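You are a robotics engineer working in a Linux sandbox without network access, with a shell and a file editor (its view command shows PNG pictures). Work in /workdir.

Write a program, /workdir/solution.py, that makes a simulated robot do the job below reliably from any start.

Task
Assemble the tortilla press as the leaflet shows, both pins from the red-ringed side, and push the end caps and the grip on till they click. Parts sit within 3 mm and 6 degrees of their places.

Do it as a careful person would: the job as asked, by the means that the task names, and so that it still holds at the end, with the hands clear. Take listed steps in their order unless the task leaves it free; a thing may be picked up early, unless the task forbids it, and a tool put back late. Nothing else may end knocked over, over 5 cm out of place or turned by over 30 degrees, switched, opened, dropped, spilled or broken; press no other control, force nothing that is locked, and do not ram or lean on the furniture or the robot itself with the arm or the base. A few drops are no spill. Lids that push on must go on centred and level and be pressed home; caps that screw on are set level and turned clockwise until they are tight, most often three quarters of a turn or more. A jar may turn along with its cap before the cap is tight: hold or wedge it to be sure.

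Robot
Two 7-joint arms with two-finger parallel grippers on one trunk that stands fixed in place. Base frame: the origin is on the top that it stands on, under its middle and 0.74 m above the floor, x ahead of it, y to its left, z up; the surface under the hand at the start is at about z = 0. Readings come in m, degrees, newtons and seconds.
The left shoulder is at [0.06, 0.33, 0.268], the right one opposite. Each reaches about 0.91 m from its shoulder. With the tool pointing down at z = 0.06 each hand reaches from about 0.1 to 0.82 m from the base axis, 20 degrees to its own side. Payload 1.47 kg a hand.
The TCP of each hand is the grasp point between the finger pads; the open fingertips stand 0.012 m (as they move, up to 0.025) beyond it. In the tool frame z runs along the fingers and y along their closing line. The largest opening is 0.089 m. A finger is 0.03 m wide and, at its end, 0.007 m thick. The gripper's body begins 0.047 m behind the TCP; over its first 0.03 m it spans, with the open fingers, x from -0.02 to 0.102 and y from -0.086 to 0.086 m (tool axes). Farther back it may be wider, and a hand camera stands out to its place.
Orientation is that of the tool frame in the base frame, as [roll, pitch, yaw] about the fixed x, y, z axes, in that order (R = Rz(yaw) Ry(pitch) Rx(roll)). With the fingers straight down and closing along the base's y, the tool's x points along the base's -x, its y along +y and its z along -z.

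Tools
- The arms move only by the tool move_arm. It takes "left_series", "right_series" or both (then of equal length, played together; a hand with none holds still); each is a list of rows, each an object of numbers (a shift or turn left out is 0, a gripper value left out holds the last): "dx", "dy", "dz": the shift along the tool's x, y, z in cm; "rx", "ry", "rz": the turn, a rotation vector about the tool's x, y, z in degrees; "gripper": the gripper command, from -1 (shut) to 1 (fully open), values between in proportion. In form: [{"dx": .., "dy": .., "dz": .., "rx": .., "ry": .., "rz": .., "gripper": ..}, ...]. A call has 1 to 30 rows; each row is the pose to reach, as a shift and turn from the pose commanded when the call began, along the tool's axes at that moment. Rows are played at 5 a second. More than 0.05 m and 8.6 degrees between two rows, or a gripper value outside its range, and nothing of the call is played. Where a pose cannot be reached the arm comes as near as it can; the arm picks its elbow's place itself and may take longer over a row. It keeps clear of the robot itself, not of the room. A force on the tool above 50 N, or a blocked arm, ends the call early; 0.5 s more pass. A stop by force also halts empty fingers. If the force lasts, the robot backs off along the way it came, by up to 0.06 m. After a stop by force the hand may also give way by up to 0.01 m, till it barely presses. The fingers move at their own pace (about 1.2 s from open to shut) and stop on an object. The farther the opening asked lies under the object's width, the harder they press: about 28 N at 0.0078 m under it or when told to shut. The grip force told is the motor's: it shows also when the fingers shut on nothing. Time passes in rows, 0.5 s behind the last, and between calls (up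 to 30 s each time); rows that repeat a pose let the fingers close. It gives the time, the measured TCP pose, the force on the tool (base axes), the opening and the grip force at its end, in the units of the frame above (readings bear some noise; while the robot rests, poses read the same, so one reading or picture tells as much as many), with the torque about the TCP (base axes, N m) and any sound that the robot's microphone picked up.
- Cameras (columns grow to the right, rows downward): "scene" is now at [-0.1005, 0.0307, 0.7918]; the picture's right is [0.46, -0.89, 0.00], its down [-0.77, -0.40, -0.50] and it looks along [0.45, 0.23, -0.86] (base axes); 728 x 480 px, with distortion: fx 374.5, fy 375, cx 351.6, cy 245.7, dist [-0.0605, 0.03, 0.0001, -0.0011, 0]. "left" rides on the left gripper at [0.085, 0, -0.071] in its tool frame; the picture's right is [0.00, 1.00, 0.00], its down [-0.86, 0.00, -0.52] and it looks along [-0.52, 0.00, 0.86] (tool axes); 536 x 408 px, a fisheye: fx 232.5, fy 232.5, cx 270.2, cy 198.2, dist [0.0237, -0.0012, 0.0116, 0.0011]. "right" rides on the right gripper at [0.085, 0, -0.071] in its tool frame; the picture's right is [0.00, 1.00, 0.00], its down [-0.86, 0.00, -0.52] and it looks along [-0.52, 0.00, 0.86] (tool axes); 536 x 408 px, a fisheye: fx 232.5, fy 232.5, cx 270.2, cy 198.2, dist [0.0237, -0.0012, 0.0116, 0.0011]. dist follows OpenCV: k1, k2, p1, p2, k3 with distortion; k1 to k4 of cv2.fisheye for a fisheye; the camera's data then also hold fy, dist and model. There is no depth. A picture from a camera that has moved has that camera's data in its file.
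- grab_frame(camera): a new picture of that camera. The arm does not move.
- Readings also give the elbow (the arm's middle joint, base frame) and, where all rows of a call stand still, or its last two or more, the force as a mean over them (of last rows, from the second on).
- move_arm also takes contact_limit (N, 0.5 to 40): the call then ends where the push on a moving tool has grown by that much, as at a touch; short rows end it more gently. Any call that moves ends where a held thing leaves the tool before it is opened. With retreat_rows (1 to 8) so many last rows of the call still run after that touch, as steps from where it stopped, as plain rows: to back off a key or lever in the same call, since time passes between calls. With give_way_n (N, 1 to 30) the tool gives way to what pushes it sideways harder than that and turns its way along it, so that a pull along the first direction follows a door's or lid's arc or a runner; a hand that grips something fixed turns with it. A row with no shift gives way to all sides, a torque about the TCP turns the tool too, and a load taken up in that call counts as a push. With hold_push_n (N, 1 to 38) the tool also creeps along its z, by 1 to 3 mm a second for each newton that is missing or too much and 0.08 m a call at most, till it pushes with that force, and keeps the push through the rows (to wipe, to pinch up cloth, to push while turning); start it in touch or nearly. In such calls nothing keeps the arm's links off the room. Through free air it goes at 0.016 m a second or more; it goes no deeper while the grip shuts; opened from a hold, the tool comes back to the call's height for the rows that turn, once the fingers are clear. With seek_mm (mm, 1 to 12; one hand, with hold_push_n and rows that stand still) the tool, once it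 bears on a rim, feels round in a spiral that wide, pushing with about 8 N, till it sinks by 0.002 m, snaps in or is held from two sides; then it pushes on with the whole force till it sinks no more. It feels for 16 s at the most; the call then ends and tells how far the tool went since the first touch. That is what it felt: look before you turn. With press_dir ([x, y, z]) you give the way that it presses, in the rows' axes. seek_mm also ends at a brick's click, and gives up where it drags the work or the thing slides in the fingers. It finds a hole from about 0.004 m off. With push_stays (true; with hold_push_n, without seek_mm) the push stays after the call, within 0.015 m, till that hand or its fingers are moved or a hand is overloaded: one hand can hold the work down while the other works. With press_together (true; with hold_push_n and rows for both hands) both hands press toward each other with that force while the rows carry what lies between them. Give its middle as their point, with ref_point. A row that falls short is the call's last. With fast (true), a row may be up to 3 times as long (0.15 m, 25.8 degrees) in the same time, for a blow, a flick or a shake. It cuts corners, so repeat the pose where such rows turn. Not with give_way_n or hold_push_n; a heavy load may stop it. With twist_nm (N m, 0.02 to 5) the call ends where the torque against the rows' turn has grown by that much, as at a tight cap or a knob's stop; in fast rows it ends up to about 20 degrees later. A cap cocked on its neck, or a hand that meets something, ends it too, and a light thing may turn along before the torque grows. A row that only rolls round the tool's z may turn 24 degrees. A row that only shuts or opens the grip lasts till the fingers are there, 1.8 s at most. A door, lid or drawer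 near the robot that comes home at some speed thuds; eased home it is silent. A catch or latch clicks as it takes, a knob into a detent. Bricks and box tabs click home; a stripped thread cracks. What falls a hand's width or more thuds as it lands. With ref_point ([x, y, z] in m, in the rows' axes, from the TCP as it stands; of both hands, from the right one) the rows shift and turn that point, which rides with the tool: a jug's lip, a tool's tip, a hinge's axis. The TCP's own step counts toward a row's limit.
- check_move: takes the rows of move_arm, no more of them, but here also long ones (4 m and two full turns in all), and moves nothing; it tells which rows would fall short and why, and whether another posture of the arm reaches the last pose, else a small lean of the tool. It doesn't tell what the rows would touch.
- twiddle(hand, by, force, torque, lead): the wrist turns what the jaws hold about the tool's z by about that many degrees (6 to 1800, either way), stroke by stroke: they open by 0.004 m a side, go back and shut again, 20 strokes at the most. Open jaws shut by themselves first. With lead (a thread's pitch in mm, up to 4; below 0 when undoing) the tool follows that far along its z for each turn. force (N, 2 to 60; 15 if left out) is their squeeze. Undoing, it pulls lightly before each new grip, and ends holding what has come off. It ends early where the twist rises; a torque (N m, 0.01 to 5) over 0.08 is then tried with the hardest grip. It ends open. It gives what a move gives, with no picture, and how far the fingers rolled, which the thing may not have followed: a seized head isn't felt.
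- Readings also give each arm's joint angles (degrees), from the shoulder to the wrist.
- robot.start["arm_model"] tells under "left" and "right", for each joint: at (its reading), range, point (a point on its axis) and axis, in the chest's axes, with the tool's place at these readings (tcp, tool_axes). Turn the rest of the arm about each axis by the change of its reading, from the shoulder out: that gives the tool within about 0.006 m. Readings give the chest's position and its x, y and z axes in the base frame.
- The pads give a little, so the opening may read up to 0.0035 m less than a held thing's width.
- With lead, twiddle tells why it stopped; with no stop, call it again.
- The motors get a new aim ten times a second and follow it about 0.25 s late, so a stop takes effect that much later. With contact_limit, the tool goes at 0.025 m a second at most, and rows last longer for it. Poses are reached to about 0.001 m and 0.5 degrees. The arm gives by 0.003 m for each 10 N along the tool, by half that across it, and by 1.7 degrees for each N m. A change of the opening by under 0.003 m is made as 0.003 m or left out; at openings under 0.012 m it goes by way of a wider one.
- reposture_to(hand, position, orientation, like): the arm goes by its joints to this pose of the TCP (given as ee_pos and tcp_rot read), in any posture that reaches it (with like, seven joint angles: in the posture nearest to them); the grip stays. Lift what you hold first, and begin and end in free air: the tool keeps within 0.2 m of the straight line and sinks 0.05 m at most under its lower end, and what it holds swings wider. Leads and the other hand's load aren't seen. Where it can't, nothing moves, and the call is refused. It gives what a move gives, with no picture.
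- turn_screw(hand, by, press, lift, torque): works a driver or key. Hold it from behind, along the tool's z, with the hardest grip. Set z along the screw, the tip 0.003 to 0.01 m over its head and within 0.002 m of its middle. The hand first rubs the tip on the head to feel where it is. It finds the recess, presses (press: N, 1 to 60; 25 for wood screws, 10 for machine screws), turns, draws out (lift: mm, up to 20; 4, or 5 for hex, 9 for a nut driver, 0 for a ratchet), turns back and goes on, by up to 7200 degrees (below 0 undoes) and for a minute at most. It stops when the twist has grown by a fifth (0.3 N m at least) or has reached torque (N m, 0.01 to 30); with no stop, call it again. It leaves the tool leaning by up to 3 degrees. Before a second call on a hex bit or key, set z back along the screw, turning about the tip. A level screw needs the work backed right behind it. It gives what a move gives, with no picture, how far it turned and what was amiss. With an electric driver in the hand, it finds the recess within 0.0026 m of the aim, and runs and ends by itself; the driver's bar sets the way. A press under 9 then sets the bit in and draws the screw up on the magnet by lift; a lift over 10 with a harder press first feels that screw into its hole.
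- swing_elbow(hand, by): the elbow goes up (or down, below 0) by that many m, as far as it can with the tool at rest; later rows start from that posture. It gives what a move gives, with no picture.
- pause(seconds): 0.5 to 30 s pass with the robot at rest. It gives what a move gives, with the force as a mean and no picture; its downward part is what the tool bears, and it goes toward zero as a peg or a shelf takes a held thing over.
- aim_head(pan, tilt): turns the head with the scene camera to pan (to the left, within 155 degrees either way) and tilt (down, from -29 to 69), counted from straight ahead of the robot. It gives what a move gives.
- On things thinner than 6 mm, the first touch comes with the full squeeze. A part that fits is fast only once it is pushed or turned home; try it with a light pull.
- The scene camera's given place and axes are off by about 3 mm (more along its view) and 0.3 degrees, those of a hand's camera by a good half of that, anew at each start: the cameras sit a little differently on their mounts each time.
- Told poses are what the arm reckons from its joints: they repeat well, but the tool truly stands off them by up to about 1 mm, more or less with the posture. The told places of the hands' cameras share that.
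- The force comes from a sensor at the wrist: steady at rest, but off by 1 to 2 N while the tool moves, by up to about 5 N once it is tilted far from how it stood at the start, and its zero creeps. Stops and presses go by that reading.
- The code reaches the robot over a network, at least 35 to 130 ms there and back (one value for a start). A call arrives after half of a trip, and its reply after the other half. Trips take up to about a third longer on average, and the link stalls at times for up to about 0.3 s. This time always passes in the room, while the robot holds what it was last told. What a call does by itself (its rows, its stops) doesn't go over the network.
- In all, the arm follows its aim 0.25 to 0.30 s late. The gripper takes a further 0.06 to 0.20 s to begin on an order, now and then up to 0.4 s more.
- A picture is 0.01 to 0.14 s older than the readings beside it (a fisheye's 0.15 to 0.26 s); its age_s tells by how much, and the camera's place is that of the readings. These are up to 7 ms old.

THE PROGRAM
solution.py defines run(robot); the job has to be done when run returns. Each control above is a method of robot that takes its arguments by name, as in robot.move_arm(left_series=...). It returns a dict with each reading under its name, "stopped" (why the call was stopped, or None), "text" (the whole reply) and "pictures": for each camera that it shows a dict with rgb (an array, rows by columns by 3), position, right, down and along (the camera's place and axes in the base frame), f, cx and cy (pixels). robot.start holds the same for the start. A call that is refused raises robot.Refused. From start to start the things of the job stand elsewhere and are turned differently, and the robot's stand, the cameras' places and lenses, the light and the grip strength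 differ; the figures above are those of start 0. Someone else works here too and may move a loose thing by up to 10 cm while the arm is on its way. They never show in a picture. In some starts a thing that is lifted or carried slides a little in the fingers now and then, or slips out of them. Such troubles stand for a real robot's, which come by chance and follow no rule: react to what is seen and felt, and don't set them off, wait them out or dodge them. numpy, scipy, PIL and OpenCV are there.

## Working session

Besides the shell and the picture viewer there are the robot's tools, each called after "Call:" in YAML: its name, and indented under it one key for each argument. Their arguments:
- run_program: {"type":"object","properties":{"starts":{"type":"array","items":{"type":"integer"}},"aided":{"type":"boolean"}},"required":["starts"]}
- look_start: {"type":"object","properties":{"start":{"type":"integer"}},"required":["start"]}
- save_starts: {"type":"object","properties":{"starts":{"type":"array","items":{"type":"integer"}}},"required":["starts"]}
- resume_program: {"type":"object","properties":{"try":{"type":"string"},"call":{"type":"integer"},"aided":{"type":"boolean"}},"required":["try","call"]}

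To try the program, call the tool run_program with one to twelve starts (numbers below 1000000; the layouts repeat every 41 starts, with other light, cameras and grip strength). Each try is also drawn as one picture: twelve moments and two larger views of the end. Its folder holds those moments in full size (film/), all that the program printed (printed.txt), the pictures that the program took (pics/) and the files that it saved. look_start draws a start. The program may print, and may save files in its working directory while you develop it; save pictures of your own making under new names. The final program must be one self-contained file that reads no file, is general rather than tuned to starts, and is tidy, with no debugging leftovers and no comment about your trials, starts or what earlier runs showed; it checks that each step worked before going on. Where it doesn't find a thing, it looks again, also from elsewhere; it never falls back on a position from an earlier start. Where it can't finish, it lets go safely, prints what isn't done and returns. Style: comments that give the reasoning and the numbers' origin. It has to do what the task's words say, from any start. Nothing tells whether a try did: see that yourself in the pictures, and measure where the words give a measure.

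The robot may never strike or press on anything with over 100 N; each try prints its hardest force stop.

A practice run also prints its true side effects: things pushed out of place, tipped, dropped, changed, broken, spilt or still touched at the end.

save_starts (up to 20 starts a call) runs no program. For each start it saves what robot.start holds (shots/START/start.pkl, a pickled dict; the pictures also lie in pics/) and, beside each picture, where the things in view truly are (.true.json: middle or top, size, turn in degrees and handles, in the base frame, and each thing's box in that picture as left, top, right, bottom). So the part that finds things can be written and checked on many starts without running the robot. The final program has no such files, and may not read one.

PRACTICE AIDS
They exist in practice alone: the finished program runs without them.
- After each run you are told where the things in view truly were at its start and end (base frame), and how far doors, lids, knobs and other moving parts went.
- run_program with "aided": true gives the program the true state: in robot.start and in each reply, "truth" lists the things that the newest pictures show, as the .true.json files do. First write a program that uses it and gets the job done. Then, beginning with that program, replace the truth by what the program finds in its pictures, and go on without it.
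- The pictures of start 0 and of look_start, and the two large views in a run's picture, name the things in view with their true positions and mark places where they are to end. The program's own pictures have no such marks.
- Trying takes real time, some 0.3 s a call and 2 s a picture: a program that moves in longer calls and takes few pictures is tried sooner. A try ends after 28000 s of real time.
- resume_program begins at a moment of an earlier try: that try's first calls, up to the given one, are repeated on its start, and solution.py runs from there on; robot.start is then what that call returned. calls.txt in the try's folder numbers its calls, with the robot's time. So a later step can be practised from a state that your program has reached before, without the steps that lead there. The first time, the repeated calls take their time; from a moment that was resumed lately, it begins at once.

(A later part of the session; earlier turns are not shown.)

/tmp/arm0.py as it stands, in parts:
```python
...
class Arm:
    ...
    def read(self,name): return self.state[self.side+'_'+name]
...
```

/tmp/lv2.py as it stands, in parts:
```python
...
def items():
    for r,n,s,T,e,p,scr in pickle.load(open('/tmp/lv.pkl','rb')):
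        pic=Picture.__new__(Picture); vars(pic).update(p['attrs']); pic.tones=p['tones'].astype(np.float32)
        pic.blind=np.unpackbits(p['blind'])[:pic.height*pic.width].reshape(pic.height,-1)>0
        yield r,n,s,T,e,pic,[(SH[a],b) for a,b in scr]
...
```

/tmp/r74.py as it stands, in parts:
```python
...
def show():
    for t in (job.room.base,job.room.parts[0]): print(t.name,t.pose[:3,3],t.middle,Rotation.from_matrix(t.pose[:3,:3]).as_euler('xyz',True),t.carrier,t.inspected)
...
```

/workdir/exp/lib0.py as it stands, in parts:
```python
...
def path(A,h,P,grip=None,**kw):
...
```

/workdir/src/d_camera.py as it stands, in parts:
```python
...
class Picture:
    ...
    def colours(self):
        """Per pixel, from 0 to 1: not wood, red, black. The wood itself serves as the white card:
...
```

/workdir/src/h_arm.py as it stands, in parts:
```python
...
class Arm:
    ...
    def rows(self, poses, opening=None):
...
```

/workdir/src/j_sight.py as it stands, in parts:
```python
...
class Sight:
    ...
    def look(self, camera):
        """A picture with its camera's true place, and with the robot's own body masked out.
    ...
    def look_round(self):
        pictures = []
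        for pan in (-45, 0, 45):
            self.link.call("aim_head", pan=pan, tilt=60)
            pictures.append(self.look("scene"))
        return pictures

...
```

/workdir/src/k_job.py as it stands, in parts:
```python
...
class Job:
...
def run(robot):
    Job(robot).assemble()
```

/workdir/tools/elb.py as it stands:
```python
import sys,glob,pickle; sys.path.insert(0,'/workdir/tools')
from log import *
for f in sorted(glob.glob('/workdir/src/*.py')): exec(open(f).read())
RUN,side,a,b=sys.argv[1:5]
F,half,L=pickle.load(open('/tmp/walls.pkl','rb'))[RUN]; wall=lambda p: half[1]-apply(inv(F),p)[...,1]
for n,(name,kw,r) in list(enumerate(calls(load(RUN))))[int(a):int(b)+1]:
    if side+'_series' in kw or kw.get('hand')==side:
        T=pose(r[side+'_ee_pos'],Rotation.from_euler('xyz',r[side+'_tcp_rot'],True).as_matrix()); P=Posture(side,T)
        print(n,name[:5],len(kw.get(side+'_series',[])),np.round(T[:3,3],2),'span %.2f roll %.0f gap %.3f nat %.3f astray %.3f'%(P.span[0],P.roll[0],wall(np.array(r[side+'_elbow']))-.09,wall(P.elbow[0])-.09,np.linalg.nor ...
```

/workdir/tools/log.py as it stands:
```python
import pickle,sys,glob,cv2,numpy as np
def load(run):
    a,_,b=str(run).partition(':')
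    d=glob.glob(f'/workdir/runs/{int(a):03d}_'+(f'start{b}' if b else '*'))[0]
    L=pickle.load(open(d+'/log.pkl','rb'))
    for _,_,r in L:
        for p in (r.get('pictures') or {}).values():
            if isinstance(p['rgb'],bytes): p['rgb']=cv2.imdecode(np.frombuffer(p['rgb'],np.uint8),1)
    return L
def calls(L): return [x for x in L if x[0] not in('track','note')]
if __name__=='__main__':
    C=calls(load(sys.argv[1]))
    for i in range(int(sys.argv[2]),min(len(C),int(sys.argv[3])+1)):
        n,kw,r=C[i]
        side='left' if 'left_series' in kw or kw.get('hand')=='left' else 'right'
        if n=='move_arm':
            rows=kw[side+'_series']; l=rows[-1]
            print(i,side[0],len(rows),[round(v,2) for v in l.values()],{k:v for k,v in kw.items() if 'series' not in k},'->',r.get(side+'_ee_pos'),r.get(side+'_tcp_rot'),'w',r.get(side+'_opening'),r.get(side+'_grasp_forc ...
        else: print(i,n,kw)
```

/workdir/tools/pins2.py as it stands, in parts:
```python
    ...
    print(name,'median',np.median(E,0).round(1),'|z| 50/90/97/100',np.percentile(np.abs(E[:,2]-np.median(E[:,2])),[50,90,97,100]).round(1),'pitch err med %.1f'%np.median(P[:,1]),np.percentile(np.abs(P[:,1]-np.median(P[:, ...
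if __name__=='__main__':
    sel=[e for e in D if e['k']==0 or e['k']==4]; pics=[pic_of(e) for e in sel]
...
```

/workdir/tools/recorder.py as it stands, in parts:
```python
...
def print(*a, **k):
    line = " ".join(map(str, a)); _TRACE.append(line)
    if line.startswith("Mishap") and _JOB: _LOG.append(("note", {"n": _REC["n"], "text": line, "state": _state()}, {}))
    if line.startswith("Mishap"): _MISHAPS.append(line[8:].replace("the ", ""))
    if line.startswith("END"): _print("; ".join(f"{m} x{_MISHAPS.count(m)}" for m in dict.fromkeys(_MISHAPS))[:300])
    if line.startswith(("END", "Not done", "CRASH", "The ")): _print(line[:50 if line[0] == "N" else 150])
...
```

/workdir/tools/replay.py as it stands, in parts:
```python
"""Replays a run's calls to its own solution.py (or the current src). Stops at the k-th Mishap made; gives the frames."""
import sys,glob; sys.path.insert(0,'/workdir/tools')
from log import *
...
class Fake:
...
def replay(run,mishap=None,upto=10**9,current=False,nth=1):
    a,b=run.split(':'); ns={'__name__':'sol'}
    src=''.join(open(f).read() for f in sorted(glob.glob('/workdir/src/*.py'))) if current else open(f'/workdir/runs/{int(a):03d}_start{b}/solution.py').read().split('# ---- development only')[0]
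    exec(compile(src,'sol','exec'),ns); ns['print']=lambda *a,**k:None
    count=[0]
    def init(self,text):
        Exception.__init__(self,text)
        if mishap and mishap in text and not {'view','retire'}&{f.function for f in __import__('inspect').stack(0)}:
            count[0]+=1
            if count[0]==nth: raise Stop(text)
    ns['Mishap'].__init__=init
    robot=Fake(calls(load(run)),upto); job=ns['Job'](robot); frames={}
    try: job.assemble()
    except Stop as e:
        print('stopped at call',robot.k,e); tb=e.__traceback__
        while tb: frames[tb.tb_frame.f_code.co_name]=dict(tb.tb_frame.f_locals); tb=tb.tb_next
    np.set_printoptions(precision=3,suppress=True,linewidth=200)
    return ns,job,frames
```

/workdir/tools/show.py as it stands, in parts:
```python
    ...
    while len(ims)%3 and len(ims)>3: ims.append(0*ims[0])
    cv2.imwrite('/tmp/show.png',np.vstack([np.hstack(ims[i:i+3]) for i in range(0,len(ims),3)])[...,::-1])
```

Call:
run_program:
  starts: [148,165,181,185,189,191,192,194,235,114,115]
  aided: true

```text
start 148: the program ran to its end; ended at 436 s after 282 calls; force stops 0; side effects: none; picture: runs/034_start148/film.png
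truly, at the start (base frame, m): tortilla press base middle [0.389, -0.116, 0.036], turned -43.0 degrees; press liner middle [0.488, -0.306, 0.011], turned -132.0 degrees; pressing plate middle [0.212, 0.037, 0.013], turned -47.0 degrees; press lever middle [0.178, 0.186, 0.008], turned -46.0 degrees; press pin middle [0.692, -0.332, 0.02], turned 69.0 degrees; press pin middle [0.713, -0.277, 0.02], turned -111.0 degrees; lever grip middle [0.077, 0.162, 0.011], turned -47.0 degrees; end cap middle [0.529, -0.464, 0.01], turned -9.0 degrees; end cap middle [0.592, -0.435, 0.01], turned -61.0 degrees; leaflet middle [0.613, 0.058, 0.133], turned -46.0 degrees
truly, at the end (base frame, m): tortilla press base middle [0.391, -0.113, 0.036], turned -43.0 degrees; press liner middle [0.402, -0.124, 0.035], turned -44.0 degrees; pressing plate middle [0.377, -0.128, 0.041], turned -44.0 degrees; press lever middle [0.392, -0.112, 0.062], turned -43.0 degrees; press pin middle [0.471, -0.031, 0.062], turned 47.0 degrees; press pin middle [0.313, -0.197, 0.038], turned -133.0 degrees; lever grip middle [0.325, -0.184, 0.062], turned -43.0 degrees; end cap middle [0.288, -0.174, 0.038], turned 47.0 degrees; end cap middle [0.447, -0.008, 0.062], turned 48.0 degrees; leaflet middle [0.613, 0.058, 0.133], turned -46.0 degrees; pin rest middle [0.696, -0.302, 0.011], turned -21.0 degrees
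truly, parts that move: stove front left knob turns from 180 (shut) to 0 (open) degrees: 180 at the start, 180 to 180 on the way, 180 at the end

END calls=282 t=436.4 cpu=39

start 165: the program ran to its end; ended at 479 s after 305 calls; force stops 0; side effects: none; picture: runs/034_start165/film.png
truly, at the start (base frame, m): tortilla press base middle [0.396, -0.132, 0.036], turned -43.0 degrees; press liner middle [0.529, -0.263, 0.011], turned -135.0 degrees; pressing plate middle [0.168, -0.044, 0.013], turned -42.0 degrees; press lever middle [0.146, 0.127, 0.008], turned -50.0 degrees; press pin middle [0.631, -0.353, 0.02], turned 30.0 degrees; press pin middle [0.683, -0.323, 0.02], turned -150.0 degrees; lever grip middle [0.053, 0.19, 0.011], turned -27.0 degrees; end cap middle [0.414, -0.424, 0.01], turned -79.0 degrees; end cap middle [0.614, -0.477, 0.01], turned -32.0 degrees; leaflet middle [0.573, 0.087, 0.133], turned -42.0 degrees; pin rest middle [0.654, -0.332, 0.011], turned -60.0 degrees
truly, at the end (base frame, m): tortilla press base middle [0.398, -0.129, 0.036], turned -44.0 degrees; press liner middle [0.41, -0.141, 0.035], turned -44.0 degrees; pressing plate middle [0.384, -0.144, 0.041], turned -44.0 degrees; press lever middle [0.399, -0.129, 0.062], turned -43.0 degrees; press pin middle [0.319, -0.213, 0.038], turned 46.0 degrees; press pin middle [0.478, -0.047, 0.061], turned -134.0 degrees; lever grip middle [0.332, -0.201, 0.062], turned -43.0 degrees; end cap middle [0.295, -0.19, 0.038], turned 47.0 degrees; end cap middle [0.454, -0.024, 0.061], turned 47.0 degrees; leaflet middle [0.573, 0.087, 0.133], turned -42.0 degrees; pin rest middle [0.654, -0.332, 0.011], turned -60.0 degrees
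liner slipped out of fingers x2
END calls=305 t=479.2 cpu=39

start 181: the program ran to its end; ended at 470 s after 287 calls; force stops 0; side effects: none; picture: runs/034_start181/film.png
truly, at the start (base frame, m): tortilla press base middle [0.354, -0.136, 0.036], turned -43.0 degrees; press liner middle [0.479, -0.301, 0.011], turned -124.0 degrees; pressing plate middle [0.207, 0.014, 0.013], turned 138.0 degrees; press lever middle [0.153, 0.142, 0.008], turned -40.0 degrees; press pin middle [0.683, -0.379, 0.02], turned 27.0 degrees; press pin middle [0.735, -0.352, 0.02], turned -153.0 degrees; lever grip middle [0.039, 0.141, 0.011], turned -31.0 degrees; end cap middle [0.529, -0.456, 0.01], turned -27.0 degrees; end cap middle [0.599, -0.494, 0.01], turned -41.0 degrees; leaflet middle [0.602, 0.034, 0.133], turned -48.0 degrees; pin rest middle [0.706, -0.359, 0.011], turned -63.0 degrees
truly, at the end (base frame, m): tortilla press base middle [0.356, -0.134, 0.036], turned -43.0 degrees; press liner middle [0.368, -0.146, 0.035], turned -43.0 degrees; pressing plate middle [0.343, -0.149, 0.041], turned -43.0 degrees; press lever middle [0.357, -0.133, 0.062], turned -43.0 degrees; press pin middle [0.436, -0.051, 0.061], turned 47.0 degrees; press pin middle [0.279, -0.219, 0.038], turned -133.0 degrees; lever grip middle [0.29, -0.205, 0.062], turned -43.0 degrees; end cap middle [0.254, -0.196, 0.038], turned -133.0 degrees; end cap middle [0.411, -0.028, 0.061], turned -133.0 degrees; leaflet middle [0.602, 0.034, 0.133], turned -48.0 degrees; pin rest middle [0.706, -0.359, 0.011], turned -63.0 degrees

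END calls=287 t=470.1 cpu=38

start 185: the program ran to its end; ended at 618 s after 378 calls; force stops 0; side effects: none; picture: runs/034_start185/film.png
truly, at the start (base frame, m): tortilla press base middle [0.373, -0.151, 0.036], turned -43.0 degrees; press liner middle [0.529, -0.263, 0.011], turned -135.0 degrees; pressing plate middle [0.249, 0.041, 0.013], turned 47.0 degrees; press lever middle [0.169, 0.19, 0.008], turned -50.0 degrees; press pin middle [0.682, -0.343, 0.02], turned 42.0 degrees; press pin middle [0.725, -0.303, 0.02], turned -137.0 degrees; lever grip middle [0.032, 0.156, 0.011], turned -15.0 degrees; end cap middle [0.384, -0.387, 0.01], turned -76.0 degrees; end cap middle [0.528, -0.485, 0.01], turned -32.0 degrees; leaflet middle [0.64, -0.007, 0.133], turned -49.0 degrees; pin rest middle [0.699, -0.318, 0.011], turned -47.0 degrees
truly, at the end (base frame, m): tortilla press base middle [0.375, -0.148, 0.036], turned -44.0 degrees; press liner middle [0.386, -0.159, 0.035], turned -44.0 degrees; pressing plate middle [0.362, -0.162, 0.041], turned -44.0 degrees; press lever middle [0.377, -0.147, 0.062], turned -43.0 degrees; press pin middle [0.456, -0.066, 0.062], turned 47.0 degrees; press pin middle [0.297, -0.232, 0.038], turned -134.0 degrees; lever grip middle [0.309, -0.219, 0.062], turned -43.0 degrees; end cap middle [0.431, -0.042, 0.062], turned -133.0 degrees; end cap middle [0.273, -0.209, 0.038], turned -134.0 degrees; leaflet middle [0.64, -0.007, 0.133], turned -49.0 degrees; pin rest middle [0.699, -0.318, 0.011], turned -48.0 degrees
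truly, parts that move: stove front left knob turns from 180 (shut) to 0 (open) degrees: 180 at the start, 180 to 180 on the way, 180 at the end
left elbow came too near wall x1
END calls=378 t=617.9 cpu=44

start 189: the program ran to its end; ended at 489 s after 313 calls; force stops 0; side effects: none; picture: runs/034_start189/film.png
truly, at the start (base frame, m): tortilla press base middle [0.389, -0.116, 0.036], turned -43.0 degrees; press liner middle [0.488, -0.306, 0.011], turned -132.0 degrees; pressing plate middle [0.212, 0.037, 0.013], turned -47.0 degrees; press lever middle [0.178, 0.186, 0.008], turned -46.0 degrees; press pin middle [0.692, -0.332, 0.02], turned 69.0 degrees; press pin middle [0.713, -0.277, 0.02], turned -111.0 degrees; lever grip middle [0.077, 0.162, 0.011], turned -47.0 degrees; end cap middle [0.529, -0.464, 0.01], turned -9.0 degrees; end cap middle [0.592, -0.435, 0.01], turned -61.0 degrees; leaflet middle [0.613, 0.058, 0.133], turned -46.0 degrees
truly, at the end (base frame, m): tortilla press base middle [0.391, -0.114, 0.036], turned -43.0 degrees; press liner middle [0.402, -0.125, 0.035], turned -43.0 degrees; pressing plate middle [0.377, -0.129, 0.041], turned -43.0 degrees; press lever middle [0.392, -0.113, 0.062], turned -43.0 degrees; press pin middle [0.313, -0.198, 0.038], turned 47.0 degrees; press pin middle [0.471, -0.031, 0.061], turned -133.0 degrees; lever grip middle [0.324, -0.185, 0.062], turned -43.0 degrees; end cap middle [0.446, -0.008, 0.061], turned -133.0 degrees; end cap middle [0.288, -0.175, 0.038], turned -133.0 degrees; leaflet middle [0.613, 0.058, 0.133], turned -46.0 degrees; pin rest middle [0.696, -0.302, 0.011], turned -21.0 degrees
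truly, parts that move: stove front left knob turns from 180 (shut) to 0 (open) degrees: 180 at the start, 180 to 180 on the way, 180 at the end
left hand didn't get where it should x1
END calls=313 t=488.5 cpu=39

start 191: the program ran to its end; ended at 490 s after 318 calls; force stops 0; side effects: none; picture: runs/034_start191/film.png
truly, at the start (base frame, m): tortilla press base middle [0.368, 0.123, 0.036], turned -133.0 degrees; press liner middle [0.236, -0.027, 0.011], turned 132.0 degrees; pressing plate middle [0.503, 0.293, 0.013], turned -134.0 degrees; press lever middle [0.554, 0.459, 0.008], turned -137.0 degrees; press pin middle [0.101, -0.163, 0.02], turned -45.0 degrees; press pin middle [0.143, -0.204, 0.02], turned 136.0 degrees; lever grip middle [0.696, 0.447, 0.011], turned -165.0 degrees; end cap middle [0.166, -0.123, 0.01], turned -138.0 degrees; end cap middle [0.123, -0.085, 0.01], turned -112.0 degrees; leaflet middle [0.581, -0.034, 0.133], turned -131.0 degrees
truly, at the end (base frame, m): tortilla press base middle [0.37, 0.121, 0.036], turned -133.0 degrees; press liner middle [0.359, 0.11, 0.035], turned -133.0 degrees; pressing plate middle [0.355, 0.135, 0.041], turned -133.0 degrees; press lever middle [0.371, 0.119, 0.062], turned -133.0 degrees; press pin middle [0.285, 0.198, 0.038], turned -43.0 degrees; press pin middle [0.454, 0.041, 0.062], turned 137.0 degrees; lever grip middle [0.299, 0.187, 0.062], turned -133.0 degrees; end cap middle [0.309, 0.223, 0.038], turned 137.0 degrees; end cap middle [0.477, 0.066, 0.062], turned -48.0 degrees; leaflet middle [0.581, -0.034, 0.133], turned -131.0 degrees; pin rest middle [0.127, -0.179, 0.011], turned -134.0 degrees

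END calls=318 t=489.8 cpu=38

start 192: the program ran to its end; ended at 168 s after 111 calls; force stops 0; side effects: none; picture: runs/034_start192/film.png
truly, at the start (base frame, m): tortilla press base middle [0.358, -0.15, 0.036], turned -39.0 degrees; press liner middle [0.521, -0.275, 0.011], turned -136.0 degrees; pressing plate middle [0.211, -0.002, 0.013], turned -45.0 degrees; press lever middle [0.147, 0.167, 0.008], turned -50.0 degrees; press pin middle [0.64, -0.355, 0.02], turned 14.0 degrees; press pin middle [0.697, -0.341, 0.02], turned -166.0 degrees; lever grip middle [0.04, 0.187, 0.011], turned -79.0 degrees; end cap middle [0.464, -0.44, 0.01], turned -16.0 degrees; end cap middle [0.535, -0.49, 0.01], turned -36.0 degrees; leaflet middle [0.585, 0.044, 0.133], turned -43.0 degrees; pin rest middle [0.667, -0.342, 0.011], turned -76.0 degrees
truly, at the end (base frame, m): tortilla press base middle [0.358, -0.15, 0.036], turned -39.0 degrees; press liner middle [0.586, -0.227, 0.011], turned -137.0 degrees; pressing plate middle [0.211, -0.002, 0.013], turned -45.0 degrees; press lever middle [0.147, 0.167, 0.008], turned -50.0 degrees; press pin middle [0.64, -0.355, 0.02], turned 14.0 degrees; press pin middle [0.697, -0.341, 0.02], turned -166.0 degrees; lever grip middle [0.04, 0.187, 0.011], turned -79.0 degrees; end cap middle [0.464, -0.44, 0.01], turned -16.0 degrees; end cap middle [0.535, -0.49, 0.01], turned -36.0 degrees; pin rest middle [0.667, -0.342, 0.011], turned -76.0 degrees; leaflet middle [0.585, 0.044, 0.133], turned -43.0 degrees
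truly, parts that move: stove front left knob turns from 180 (shut) to 0 (open) degrees: 180 at the start, 180 to 180 on the way, 180 at the end
Not done: lay in the liner, lay on the plate, plac
left arm can't make way x8
END calls=111 t=167.8 cpu=28

start 194: the program ran to its end; ended at 578 s after 362 calls; force stops 0; side effects: none; picture: runs/034_start194/film.png
truly, at the start (base frame, m): tortilla press base middle [0.372, -0.207, 0.036], turned -44.0 degrees; press liner middle [0.508, -0.353, 0.011], turned -129.0 degrees; pressing plate middle [0.201, -0.076, 0.013], turned -47.0 degrees; press lever middle [0.123, 0.023, 0.008], turned -43.0 degrees; press pin middle [0.744, -0.375, 0.02], turned 81.0 degrees; press pin middle [0.753, -0.317, 0.02], turned -99.0 degrees; lever grip middle [0.109, 0.176, 0.011], turned -46.0 degrees; end cap middle [0.46, -0.534, 0.01], turned -50.0 degrees; end cap middle [0.503, -0.586, 0.01], turned -14.0 degrees; leaflet middle [0.491, 0.05, 0.133], turned -51.0 degrees
truly, at the end (base frame, m): tortilla press base middle [0.375, -0.204, 0.036], turned -44.0 degrees; press liner middle [0.386, -0.214, 0.035], turned -44.0 degrees; pressing plate middle [0.361, -0.219, 0.041], turned -44.0 degrees; press lever middle [0.376, -0.203, 0.062], turned -43.0 degrees; press pin middle [0.296, -0.288, 0.038], turned 46.0 degrees; press pin middle [0.456, -0.122, 0.061], turned -134.0 degrees; lever grip middle [0.308, -0.275, 0.062], turned -43.0 degrees; end cap middle [0.272, -0.265, 0.038], turned 46.0 degrees; end cap middle [0.431, -0.099, 0.062], turned 46.0 degrees; leaflet middle [0.491, 0.05, 0.133], turned -51.0 degrees

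END calls=362 t=577.5 cpu=49

start 235: the program ran to its end; ended at 483 s after 312 calls; force stops 0; side effects: none; picture: runs/034_start235/film.png
truly, at the start (base frame, m): tortilla press base middle [0.372, -0.207, 0.036], turned -44.0 degrees; press liner middle [0.508, -0.353, 0.011], turned -129.0 degrees; pressing plate middle [0.201, -0.076, 0.013], turned -47.0 degrees; press lever middle [0.123, 0.023, 0.008], turned -43.0 degrees; press pin middle [0.744, -0.375, 0.02], turned 81.0 degrees; press pin middle [0.753, -0.317, 0.02], turned -99.0 degrees; lever grip middle [0.109, 0.176, 0.011], turned -46.0 degrees; end cap middle [0.46, -0.534, 0.01], turned -50.0 degrees; end cap middle [0.503, -0.586, 0.01], turned -14.0 degrees; leaflet middle [0.491, 0.05, 0.133], turned -51.0 degrees; pin rest middle [0.742, -0.345, 0.011], turned -9.0 degrees
truly, at the end (base frame, m): tortilla press base middle [0.374, -0.204, 0.036], turned -44.0 degrees; press liner middle [0.386, -0.214, 0.035], turned -44.0 degrees; pressing plate middle [0.361, -0.219, 0.041], turned -44.0 degrees; press lever middle [0.375, -0.203, 0.062], turned -44.0 degrees; press pin middle [0.296, -0.288, 0.038], turned 46.0 degrees; press pin middle [0.455, -0.122, 0.061], turned -134.0 degrees; lever grip middle [0.307, -0.274, 0.062], turned -44.0 degrees; end cap middle [0.431, -0.099, 0.062], turned -134.0 degrees; end cap middle [0.271, -0.264, 0.038], turned -135.0 degrees; leaflet middle [0.491, 0.05, 0.133], turned -51.0 degrees

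END calls=312 t=483.2 cpu=51

start 114: the program ran to its end; ended at 381 s after 242 calls; force stops 0; side effects: none; picture: runs/034_start114/film.png
truly, at the start (base frame, m): tortilla press base middle [0.383, -0.157, 0.036], turned -94.0 degrees; press liner middle [0.401, -0.354, 0.011], turned 177.0 degrees; pressing plate middle [0.446, 0.076, 0.013], turned -96.0 degrees; press lever middle [0.38, 0.212, 0.008], turned -84.0 degrees; press pin middle [0.438, -0.523, 0.02], turned 4.0 degrees; press pin middle [0.497, -0.518, 0.02], turned -175.0 degrees; lever grip middle [0.474, 0.278, 0.011], turned -76.0 degrees; end cap middle [0.273, -0.392, 0.01], turned -71.0 degrees; end cap middle [0.181, -0.472, 0.01], turned -92.0 degrees; leaflet middle [0.672, -0.136, 0.133], turned -90.0 degrees; pin rest middle [0.467, -0.514, 0.011], turned -86.0 degrees
truly, at the end (base frame, m): tortilla press base middle [0.387, -0.157, 0.036], turned -94.0 degrees; press liner middle [0.386, -0.173, 0.035], turned -94.0 degrees; pressing plate middle [0.367, -0.156, 0.041], turned -94.0 degrees; press lever middle [0.388, -0.157, 0.062], turned -94.0 degrees; press pin middle [0.501, -0.167, 0.062], turned -5.0 degrees; press pin middle [0.272, -0.151, 0.038], turned 176.0 degrees; lever grip middle [0.29, -0.151, 0.062], turned -94.0 degrees; end cap middle [0.504, -0.133, 0.062], turned 180.0 degrees; end cap middle [0.274, -0.117, 0.038], turned 176.0 degrees; pin rest middle [0.466, -0.514, 0.011], turned -86.0 degrees; leaflet middle [0.672, -0.136, 0.133], turned -90.0 degrees
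truly, parts that move: stove front left knob turns from 180 (shut) to 0 (open) degrees: 180 at the start, 180 to 180 on the way, 180 at the end

END calls=242 t=380.5 cpu=38

start 115: the program ran to its end; ended at 558 s after 346 calls; force stops 0; side effects: none; picture: runs/034_start115/film.png
truly, at the start (base frame, m): tortilla press base middle [0.292, 0.258, 0.036], turned -81.0 degrees; press liner middle [0.268, 0.047, 0.011], turned -176.0 degrees; pressing plate middle [0.1, 0.485, 0.013], turned -92.0 degrees; press lever middle [0.39, 0.532, 0.008], turned -91.0 degrees; press pin middle [0.314, -0.134, 0.02], turned -15.0 degrees; press pin middle [0.371, -0.149, 0.02], turned 165.0 degrees; lever grip middle [0.242, 0.703, 0.011], turned -97.0 degrees; end cap middle [0.094, 0.016, 0.01], turned -94.0 degrees; end cap middle [0.199, -0.148, 0.01], turned -68.0 degrees; pin rest middle [0.344, -0.135, 0.011], turned -105.0 degrees; leaflet middle [0.572, 0.235, 0.133], turned -87.0 degrees
truly, at the end (base frame, m): tortilla press base middle [0.329, 0.145, 0.036], turned -86.0 degrees; press liner middle [0.33, 0.129, 0.035], turned -85.0 degrees; pressing plate middle [0.309, 0.143, 0.041], turned -86.0 degrees; press lever middle [0.33, 0.144, 0.062], turned -85.0 degrees; press pin middle [0.214, 0.134, 0.038], turned 4.0 degrees; press pin middle [0.444, 0.152, 0.061], turned -175.0 degrees; lever grip middle [0.231, 0.136, 0.062], turned -85.0 degrees; end cap middle [0.441, 0.186, 0.061], turned -176.0 degrees; end cap middle [0.212, 0.168, 0.038], turned -176.0 degrees; pin rest middle [0.343, -0.135, 0.011], turned -106.0 degrees; leaflet middle [0.572, 0.235, 0.133], turned -87.0 degrees
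truly, parts that move: stove front left knob turns from 180 (shut) to 0 (open) degrees: 180 at the start, 180 to 180 on the way, 180 at the end
plate isn't quite in its place x1; lever slipped out of fingers x3
END calls=346 t=557.9 cpu=60
```

```bash
cd /workdir; export OMP_NUM_THREADS=1 OPENBLAS_NUM_THREADS=1; python3 tools/score.py 34; python3 tools/wall.py 34; cut -c1-170 runs/034_start192/trace.txt | head -40; python3 tools/elb.py 034:192 left 0 111 | head -60
```

```text
034_114 liner(-0.5 0.1 0|0) plate(0.4 -0.0 0|0) lever(-0.1 -1.0 0|0) grip(0.8 -0.2 0|0) pin 1 pin 1 cap 0 cap 0 
034_115 liner(-0.5 -0.1 0|1) plate(0.6 -0.1 0|0) lever(1.1 -1.1 0|1) grip(2.1 -1.4 0|1) pin 2 pin 0 cap -1 cap 1 
034_148 liner(-1.0 -0.5 0|-1) plate(-0.0 -0.5 0|-1) lever(0.0 -0.6 0|0) grip(0.2 0.1 0|0) pin 2 pin -1 cap -1 cap 2 
034_165 liner(0.5 -0.3 0|0) plate(0.3 -0.5 0|0) lever(0.7 -1.3 0|1) grip(2.5 -0.6 0|1) pin 1 pin -0 cap 1 cap -0 
034_181 liner(0.5 -0.6 0|0) plate(0.7 0.2 0|0) lever(0.0 -0.6 0|0) grip(0.2 0.1 0|0) pin 1 pin 1 cap 0 cap 0 
034_185 liner(-0.9 -0.3 0|0) plate(0.4 0.9 0|0) lever(0.7 0.1 0|1) grip(1.8 0.1 0|1) pin 0 pin 1 cap -1 cap 2 
034_189 liner(-1.0 -0.5 0|0) plate(-0.0 -0.5 0|0) lever(0.0 -0.6 0|0) grip(-0.6 -0.6 0|0) pin -1 pin 1 cap 0 cap -1 
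034_191 liner(-1.0 -0.5 0|0) plate(-0.0 -0.5 0|0) lever(0.8 0.1 0|0) grip(0.2 0.1 0|0) pin 1 pin 0 cap -0 cap -0 
034_192 UNFINISHED   <<<
034_194 liner(-1.6 0.4 0|0) plate(0.3 -0.5 0|0) lever(0.0 -0.6 0|1) grip(1.1 -0.6 0|1) pin 1 pin 0 cap 1 cap -0 
034_235 liner(-0.9 1.1 0|0) plate(1.1 0.2 0|0) lever(0.0 -0.6 0|0) grip(0.4 0.1 0|0) pin 1 pin 0 cap 1 cap 0 
034:114 yaw  -90 shoulder 0.73 leaflet 0.125 | hand 0.098 #19 arm 0.167 #19 elbow 0.473 (nat 0.463 j3 21) nat-min 0.463 | j3>60: 0 >100: 0 max 47 
034:115 yaw  -90 shoulder 0.64 leaflet 0.129 | hand 0.157 #231 arm 0.235 #121 elbow 0.373 (nat 0.404 j3 16) nat-min 0.404 | j3>60: 0 >100: 0 max 55 
034:148 yaw  -45 shoulder 0.32 leaflet 0.123 | hand 0.053 #75 arm 0.151 #50 elbow 0.191 (nat 0.205 j3 23) nat-min 0.174 | j3>60: 0 >100: 0 max 48 
034:165 yaw  -45 shoulder 0.32 leaflet 0.128 | hand 0.043 #105 arm 0.100 #16 elbow 0.173 (nat 0.132 j3 28) nat-min 0.127 | j3>60: 9 >100: 3 max 116 
034:181 yaw  -45 shoulder 0.32 leaflet 0.145 | hand 0.049 #93 arm 0.119 #89 elbow 0.184 (nat 0.153 j3 7) nat-min 0.153 | j3>60: 0 >100: 0 max 54 
034:185 yaw  -45 shoulder 0.32 leaflet 0.149 | hand 0.054 #220 arm 0.045 #305 elbow 0.045 (nat 0.105 j3 33) nat-min 0.105 | j3>60: 0 >100: 0 max 54 
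034:189 yaw  -45 shoulder 0.32 leaflet 0.122 | hand 0.050 #97 arm 0.116 #92 elbow 0.134 (nat 0.094 j3 7) nat-min 0.094 | j3>60: 12 >100: 10 max 161 
034:191 yaw -135 shoulder 0.32 leaflet 0.167 | hand 0.047 #86 arm 0.132 #295 elbow 0.176 (nat 0.230 j3 36) nat-min 0.211 | j3>60: 0 >100: 0 max 50 
034:192 yaw    0 shoulder 0.05 leaflet 0.091 | hand 0.347 #0 arm -0.049 #0 elbow 0.048 (nat 0.048 j3 0) nat-min 0.048 | j3>60: 0 >100: 0 max 45 
034:194 yaw  -45 shoulder 0.27 leaflet 0.163 | hand 0.041 #23 arm 0.052 #186 elbow 0.109 (nat 0.092 j3 5) nat-min 0.092 | j3>60: 2 >100: 0 max 62 
034:235 yaw  -44 shoulder 0.25 leaflet 0.154 | hand 0.033 #95 arm 0.094 #94 elbow 0.122 (nat 0.193 j3 43) nat-min 0.094 | j3>60: 0 >100: 0 max 58 
   swing {'hand': 'right', 'by': 0.04825983630864238} [-30.6, -47.3, 9.7, 159.3, 7.8, 67.5, -12.5]
   swing {'hand': 'right', 'by': 0.03809534515059065} [21.7, -49.0, 11.0, 159.9, 8.9, 68.9, -0.1]
   swing {'hand': 'right', 'by': 0.03409822179317439} [67.1, -50.5, 11.3, 160.5, 9.4, 69.7, 11.1]
   swing {'hand': 'right', 'by': 0.026050735922266914} [66.2, -46.0, 13.2, 158.1, 10.0, 67.5, 64.2]
   swing {'hand': 'right', 'by': 0.04378396077159868} [7.1, -52.4, -8.7, 147.0, -6.9, 85.2, 32.6]
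   swing {'hand': 'right', 'by': 0.06482208246688918} [-43.8, -57.0, -8.2, 148.8, -6.9, 88.0, -17.9]
   swing {'hand': 'right', 'by': 0.03099907428898723} [-66.2, -60.8, -10.7, 165.0, -9.7, 76.1, -39.0]
   #34 search base(358.1 -149.3 0.0 | 0.0 0.0 -38.9); liner(533.4 -263.7 0.0 | 0.0 0.0 -137.0); plate(226.1 12.4 0.0 | 0.0 0.0 -45.1); lever(233.8 239.4 8.0 | 0.0 0.0 -49
#34 t=44.3 find grip
   #54 search grip(931.0 -933.6 11.0 | 0.0 0.0 -46.6)
#54 t=84.9 recover 
#54 t=84.9 inspect base
   swing {'hand': 'right', 'by': 0.029916201711779215} [5.1, -51.1, 12.7, 164.4, 10.6, 66.4, -54.5]
   #58 search base(358.6 -148.9 0.0 | 0.0 0.0 -39.1)
   #58 track base True 0.66/0.67/0.67/0.67/0.37 n=439 d=(-0.0 -0.0 0.0 | 0.0 0.0 -0.0)
#58 t=90.8 pick liner right lean 0 at (533.4 -263.7 0.0 | 0.0 0.0 -137.0)
   #61 track liner True 0.97/0.97/0.97 n=183 d=(-0.7 -0.5 0.0 | 0.0 0.0 0.4)
   #62 t=101.3 r lim=6 F=[0.3, -0.3, -0.1] w=0.04 
#65 t=104.8 present right
Mishap: the left arm can't make way
#65 t=104.8 recover 
#66 t=106.3 present right
Mishap: the left arm can't make way
#66 t=106.3 recover 
#66 t=106.3 lay right
   #68 track liner held True 0.94/0.94/0.95 n=139 d=(0.5 0.1 1.2 | -0.0 0.3 -0.0)
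   #69 t=111.1 r lim=4 F=[0.1, -0.2, -0.3] w=0.026 TOUCH
   lowered to 1.1
#71 t=113.6 pick liner right lean 0 at (533.5 -262.9 0.0 | 0.0 0.0 -136.6)
   #73 track liner False 0.01/0.02/0.01 n=184 d=(0.0 0.0 0.0 | 0.0 0.0 0.0)
#73 t=114.6 find liner
   #73 search liner MISSING
   #75 search liner(598.8 -216.7 0.0 | 0.0 0.0 -136.8)
#75 t=116.8 pick liner right lean 0 at (598.8 -216.7 0.0 | 0.0 0.0 -136.8)
   #77 track liner True 0.98/0.98/0.98 n=184 d=(0.8 -0.8 0.0 | 0.0 0.0 0.0)
   #78 t=121.9 r lim=6 F=[0.3, -0.2, 0.0] w=0.04 
#81 t=125.5 present right
Mishap: the left arm can't make way
#81 t=125.5 recover 
#82 t=127.0 present right
```

View /workdir/runs/034_start192/film.png

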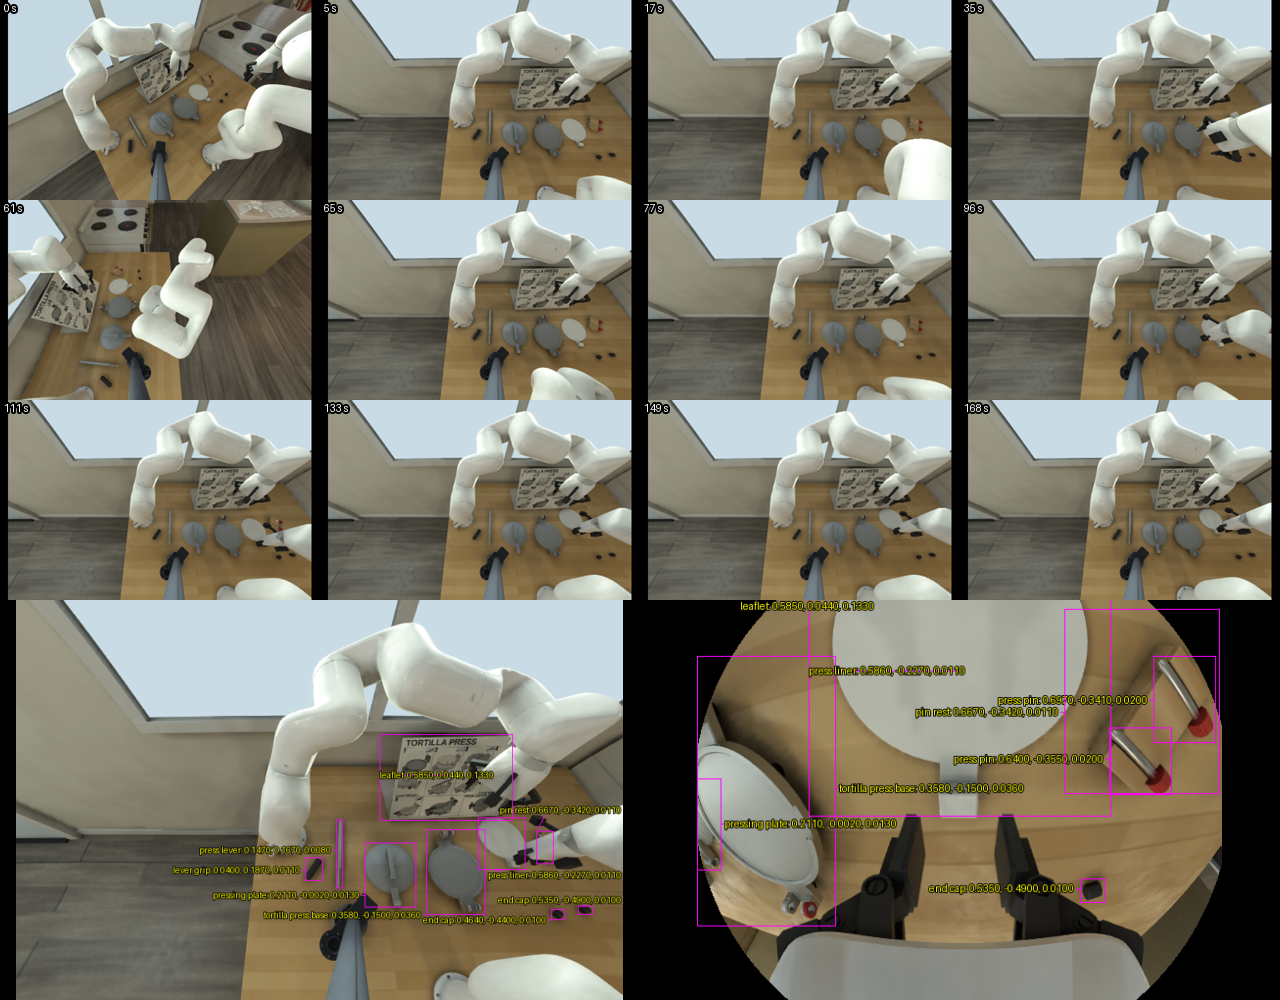

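```bash
cd /workdir; export OMP_NUM_THREADS=1 OPENBLAS_NUM_THREADS=1; cat > tools/tab.py <<'E'
import sys,glob,pickle,os; sys.path.insert(0,'/workdir/tools')
from replay import *
ns={'__name__':'sol'}; exec(compile(''.join(open(f).read() for f in sorted(glob.glob('/workdir/src/*.py'))),'sol','exec'),ns)
globals().update({k:v for k,v in ns.items() if not k.startswith('__') and k not in ('run','print')})
def first(run):
    f='/tmp/first/'+run.replace(':','_')+'.pkl'; os.makedirs('/tmp/first',exist_ok=True)
    if not os.path.exists(f): pickle.dump(calls(load(run))[:10],open(f,'wb'))
    C=pickle.load(open(f,'rb')); job=Job(Fake(C,9)); s=job.sight
    return [s.look(side) for side in s.arms]+s.look_round()
if __name__=='__main__':
    pics=first(sys.argv[1]); rows=[[],[],[]]
    for p in pics:
        r,g,b=cv2.split(cv2.GaussianBlur(p.rgb.astype(np.float32),(0,0),0.7)+4); y=np.log((r+g)/(2*b)); red=np.log(r/g); light=(r+g+b)/3
        wood=(y>0.36)&(red<0.5)&(light>35)&~p.blind
        print('median',np.median(y[wood]).round(2),'share',wood.mean().round(2),np.histogram(y[~p.blind&(light>35)],np.arange(-0.1,1.01,0.05))[0]//1000)
        rows[0].append(cv2.resize(p.rgb,(320,220))); rows[1].append(cv2.resize(cv2.applyColorMap(np.uint8(np.clip(y,0,1)*255),cv2.COLORMAP_JET)[...,::-1],(320,220)))
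        rows[2].append(cv2.resize(np.uint8(np.dstack([p.colours[...,0]*255]*2+[p.blind*255])),(320,220)))
    cv2.imwrite('/tmp/show.png',np.vstack([np.hstack(r) for r in rows])[...,::-1])
E
python3 tools/tab.py 34:192; sed -n 70,100p src/d_camera.py
```

```text
median 0.48 share 0.28 [ 0  1 14 17 41  6  3  0  1  3 12 21 16  7  0  0  0  0  0  0  0  0]
median 0.58 share 0.38 [ 0  2  3  3  9 13 11 20  1  1  1  7 18 25 22  5  0  0  0  0  0  0]
median 0.5 share 0.26 [ 9  1  6  6 16 36 51 29 20  7 12 27 27 14  3  0  0  0  0  0  0  0]
median 0.53 share 0.16 [31  1  5  6 15 46 26 14  1  1  4  9 20 16  5  0  0  0  0  0  0  0]
median 0.55 share 0.21 [55  1  5 15 51 60  4  1  0  1  4  8 24 23 10  0  0  0  0  0  0  0]
            if np.arccos(ray @ self.frame[:3, 2]) - spread < 1.15:
                u = unit(np.cross(ray, self.frame[:3, 0] + 0.37 * self.frame[:3, 1]))
                rims.append(eye + ray + np.tan(spread) * (np.cos(angles) * u + np.sin(angles) * np.cross(ray, u)))
        self.cover(rims)

    def project(self, points):
        x, y, z = np.moveaxis((points - self.frame[:3, 3]) @ self.frame[:3, :3], -1, 0)
        k = self.dist
        if self.fisheye:
            r = np.maximum(np.hypot(x, y), 1e-12)
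            t = np.minimum(np.arctan2(r, z), 1.6)
            t2 = t * t
            s = t * (1 + t2 * (k[0] + t2 * (k[1] + t2 * (k[2] + t2 * k[3])))) / r
            return np.stack([x * s, y * s], -1) * self.focal + self.centre
        z = np.maximum(z, 0.3 * np.hypot(x, y) + 1e-9)
        x, y = x / z, y / z
        r2 = x * x + y * y
        s = 1 + r2 * (k[0] + r2 * (k[1] + r2 * k[4]))
        return np.stack([x * s + 2 * k[2] * x * y + k[3] * (r2 + 2 * x * x),
                         y * s + k[2] * (r2 + 2 * y * y) + 2 * k[3] * x * y], -1) * self.focal + self.centre

    def density(self, points, normal):
        """About how many pixels the picture has for a square millimetre of a face at each point."""
        rays = self.frame[:3, 3] - points
        return (self.focal[0] * MM) ** 2 * np.maximum(rays @ normal, 0) / np.linalg.norm(rays, axis=-1) ** 3

    def shows(self, pixels, blind=None, border=3):
        blind = self.blind if blind is None else blind
        u, v = np.round(np.moveaxis(pixels, -1, 0)).astype(int)
        inside = (u >= border) & (v >= border) & (u < self.width - border) & (v < self.height - border)
        return inside & ~blind[np.clip(v, 0, self.height - 1), np.clip(u, 0, self.width - 1)]
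```

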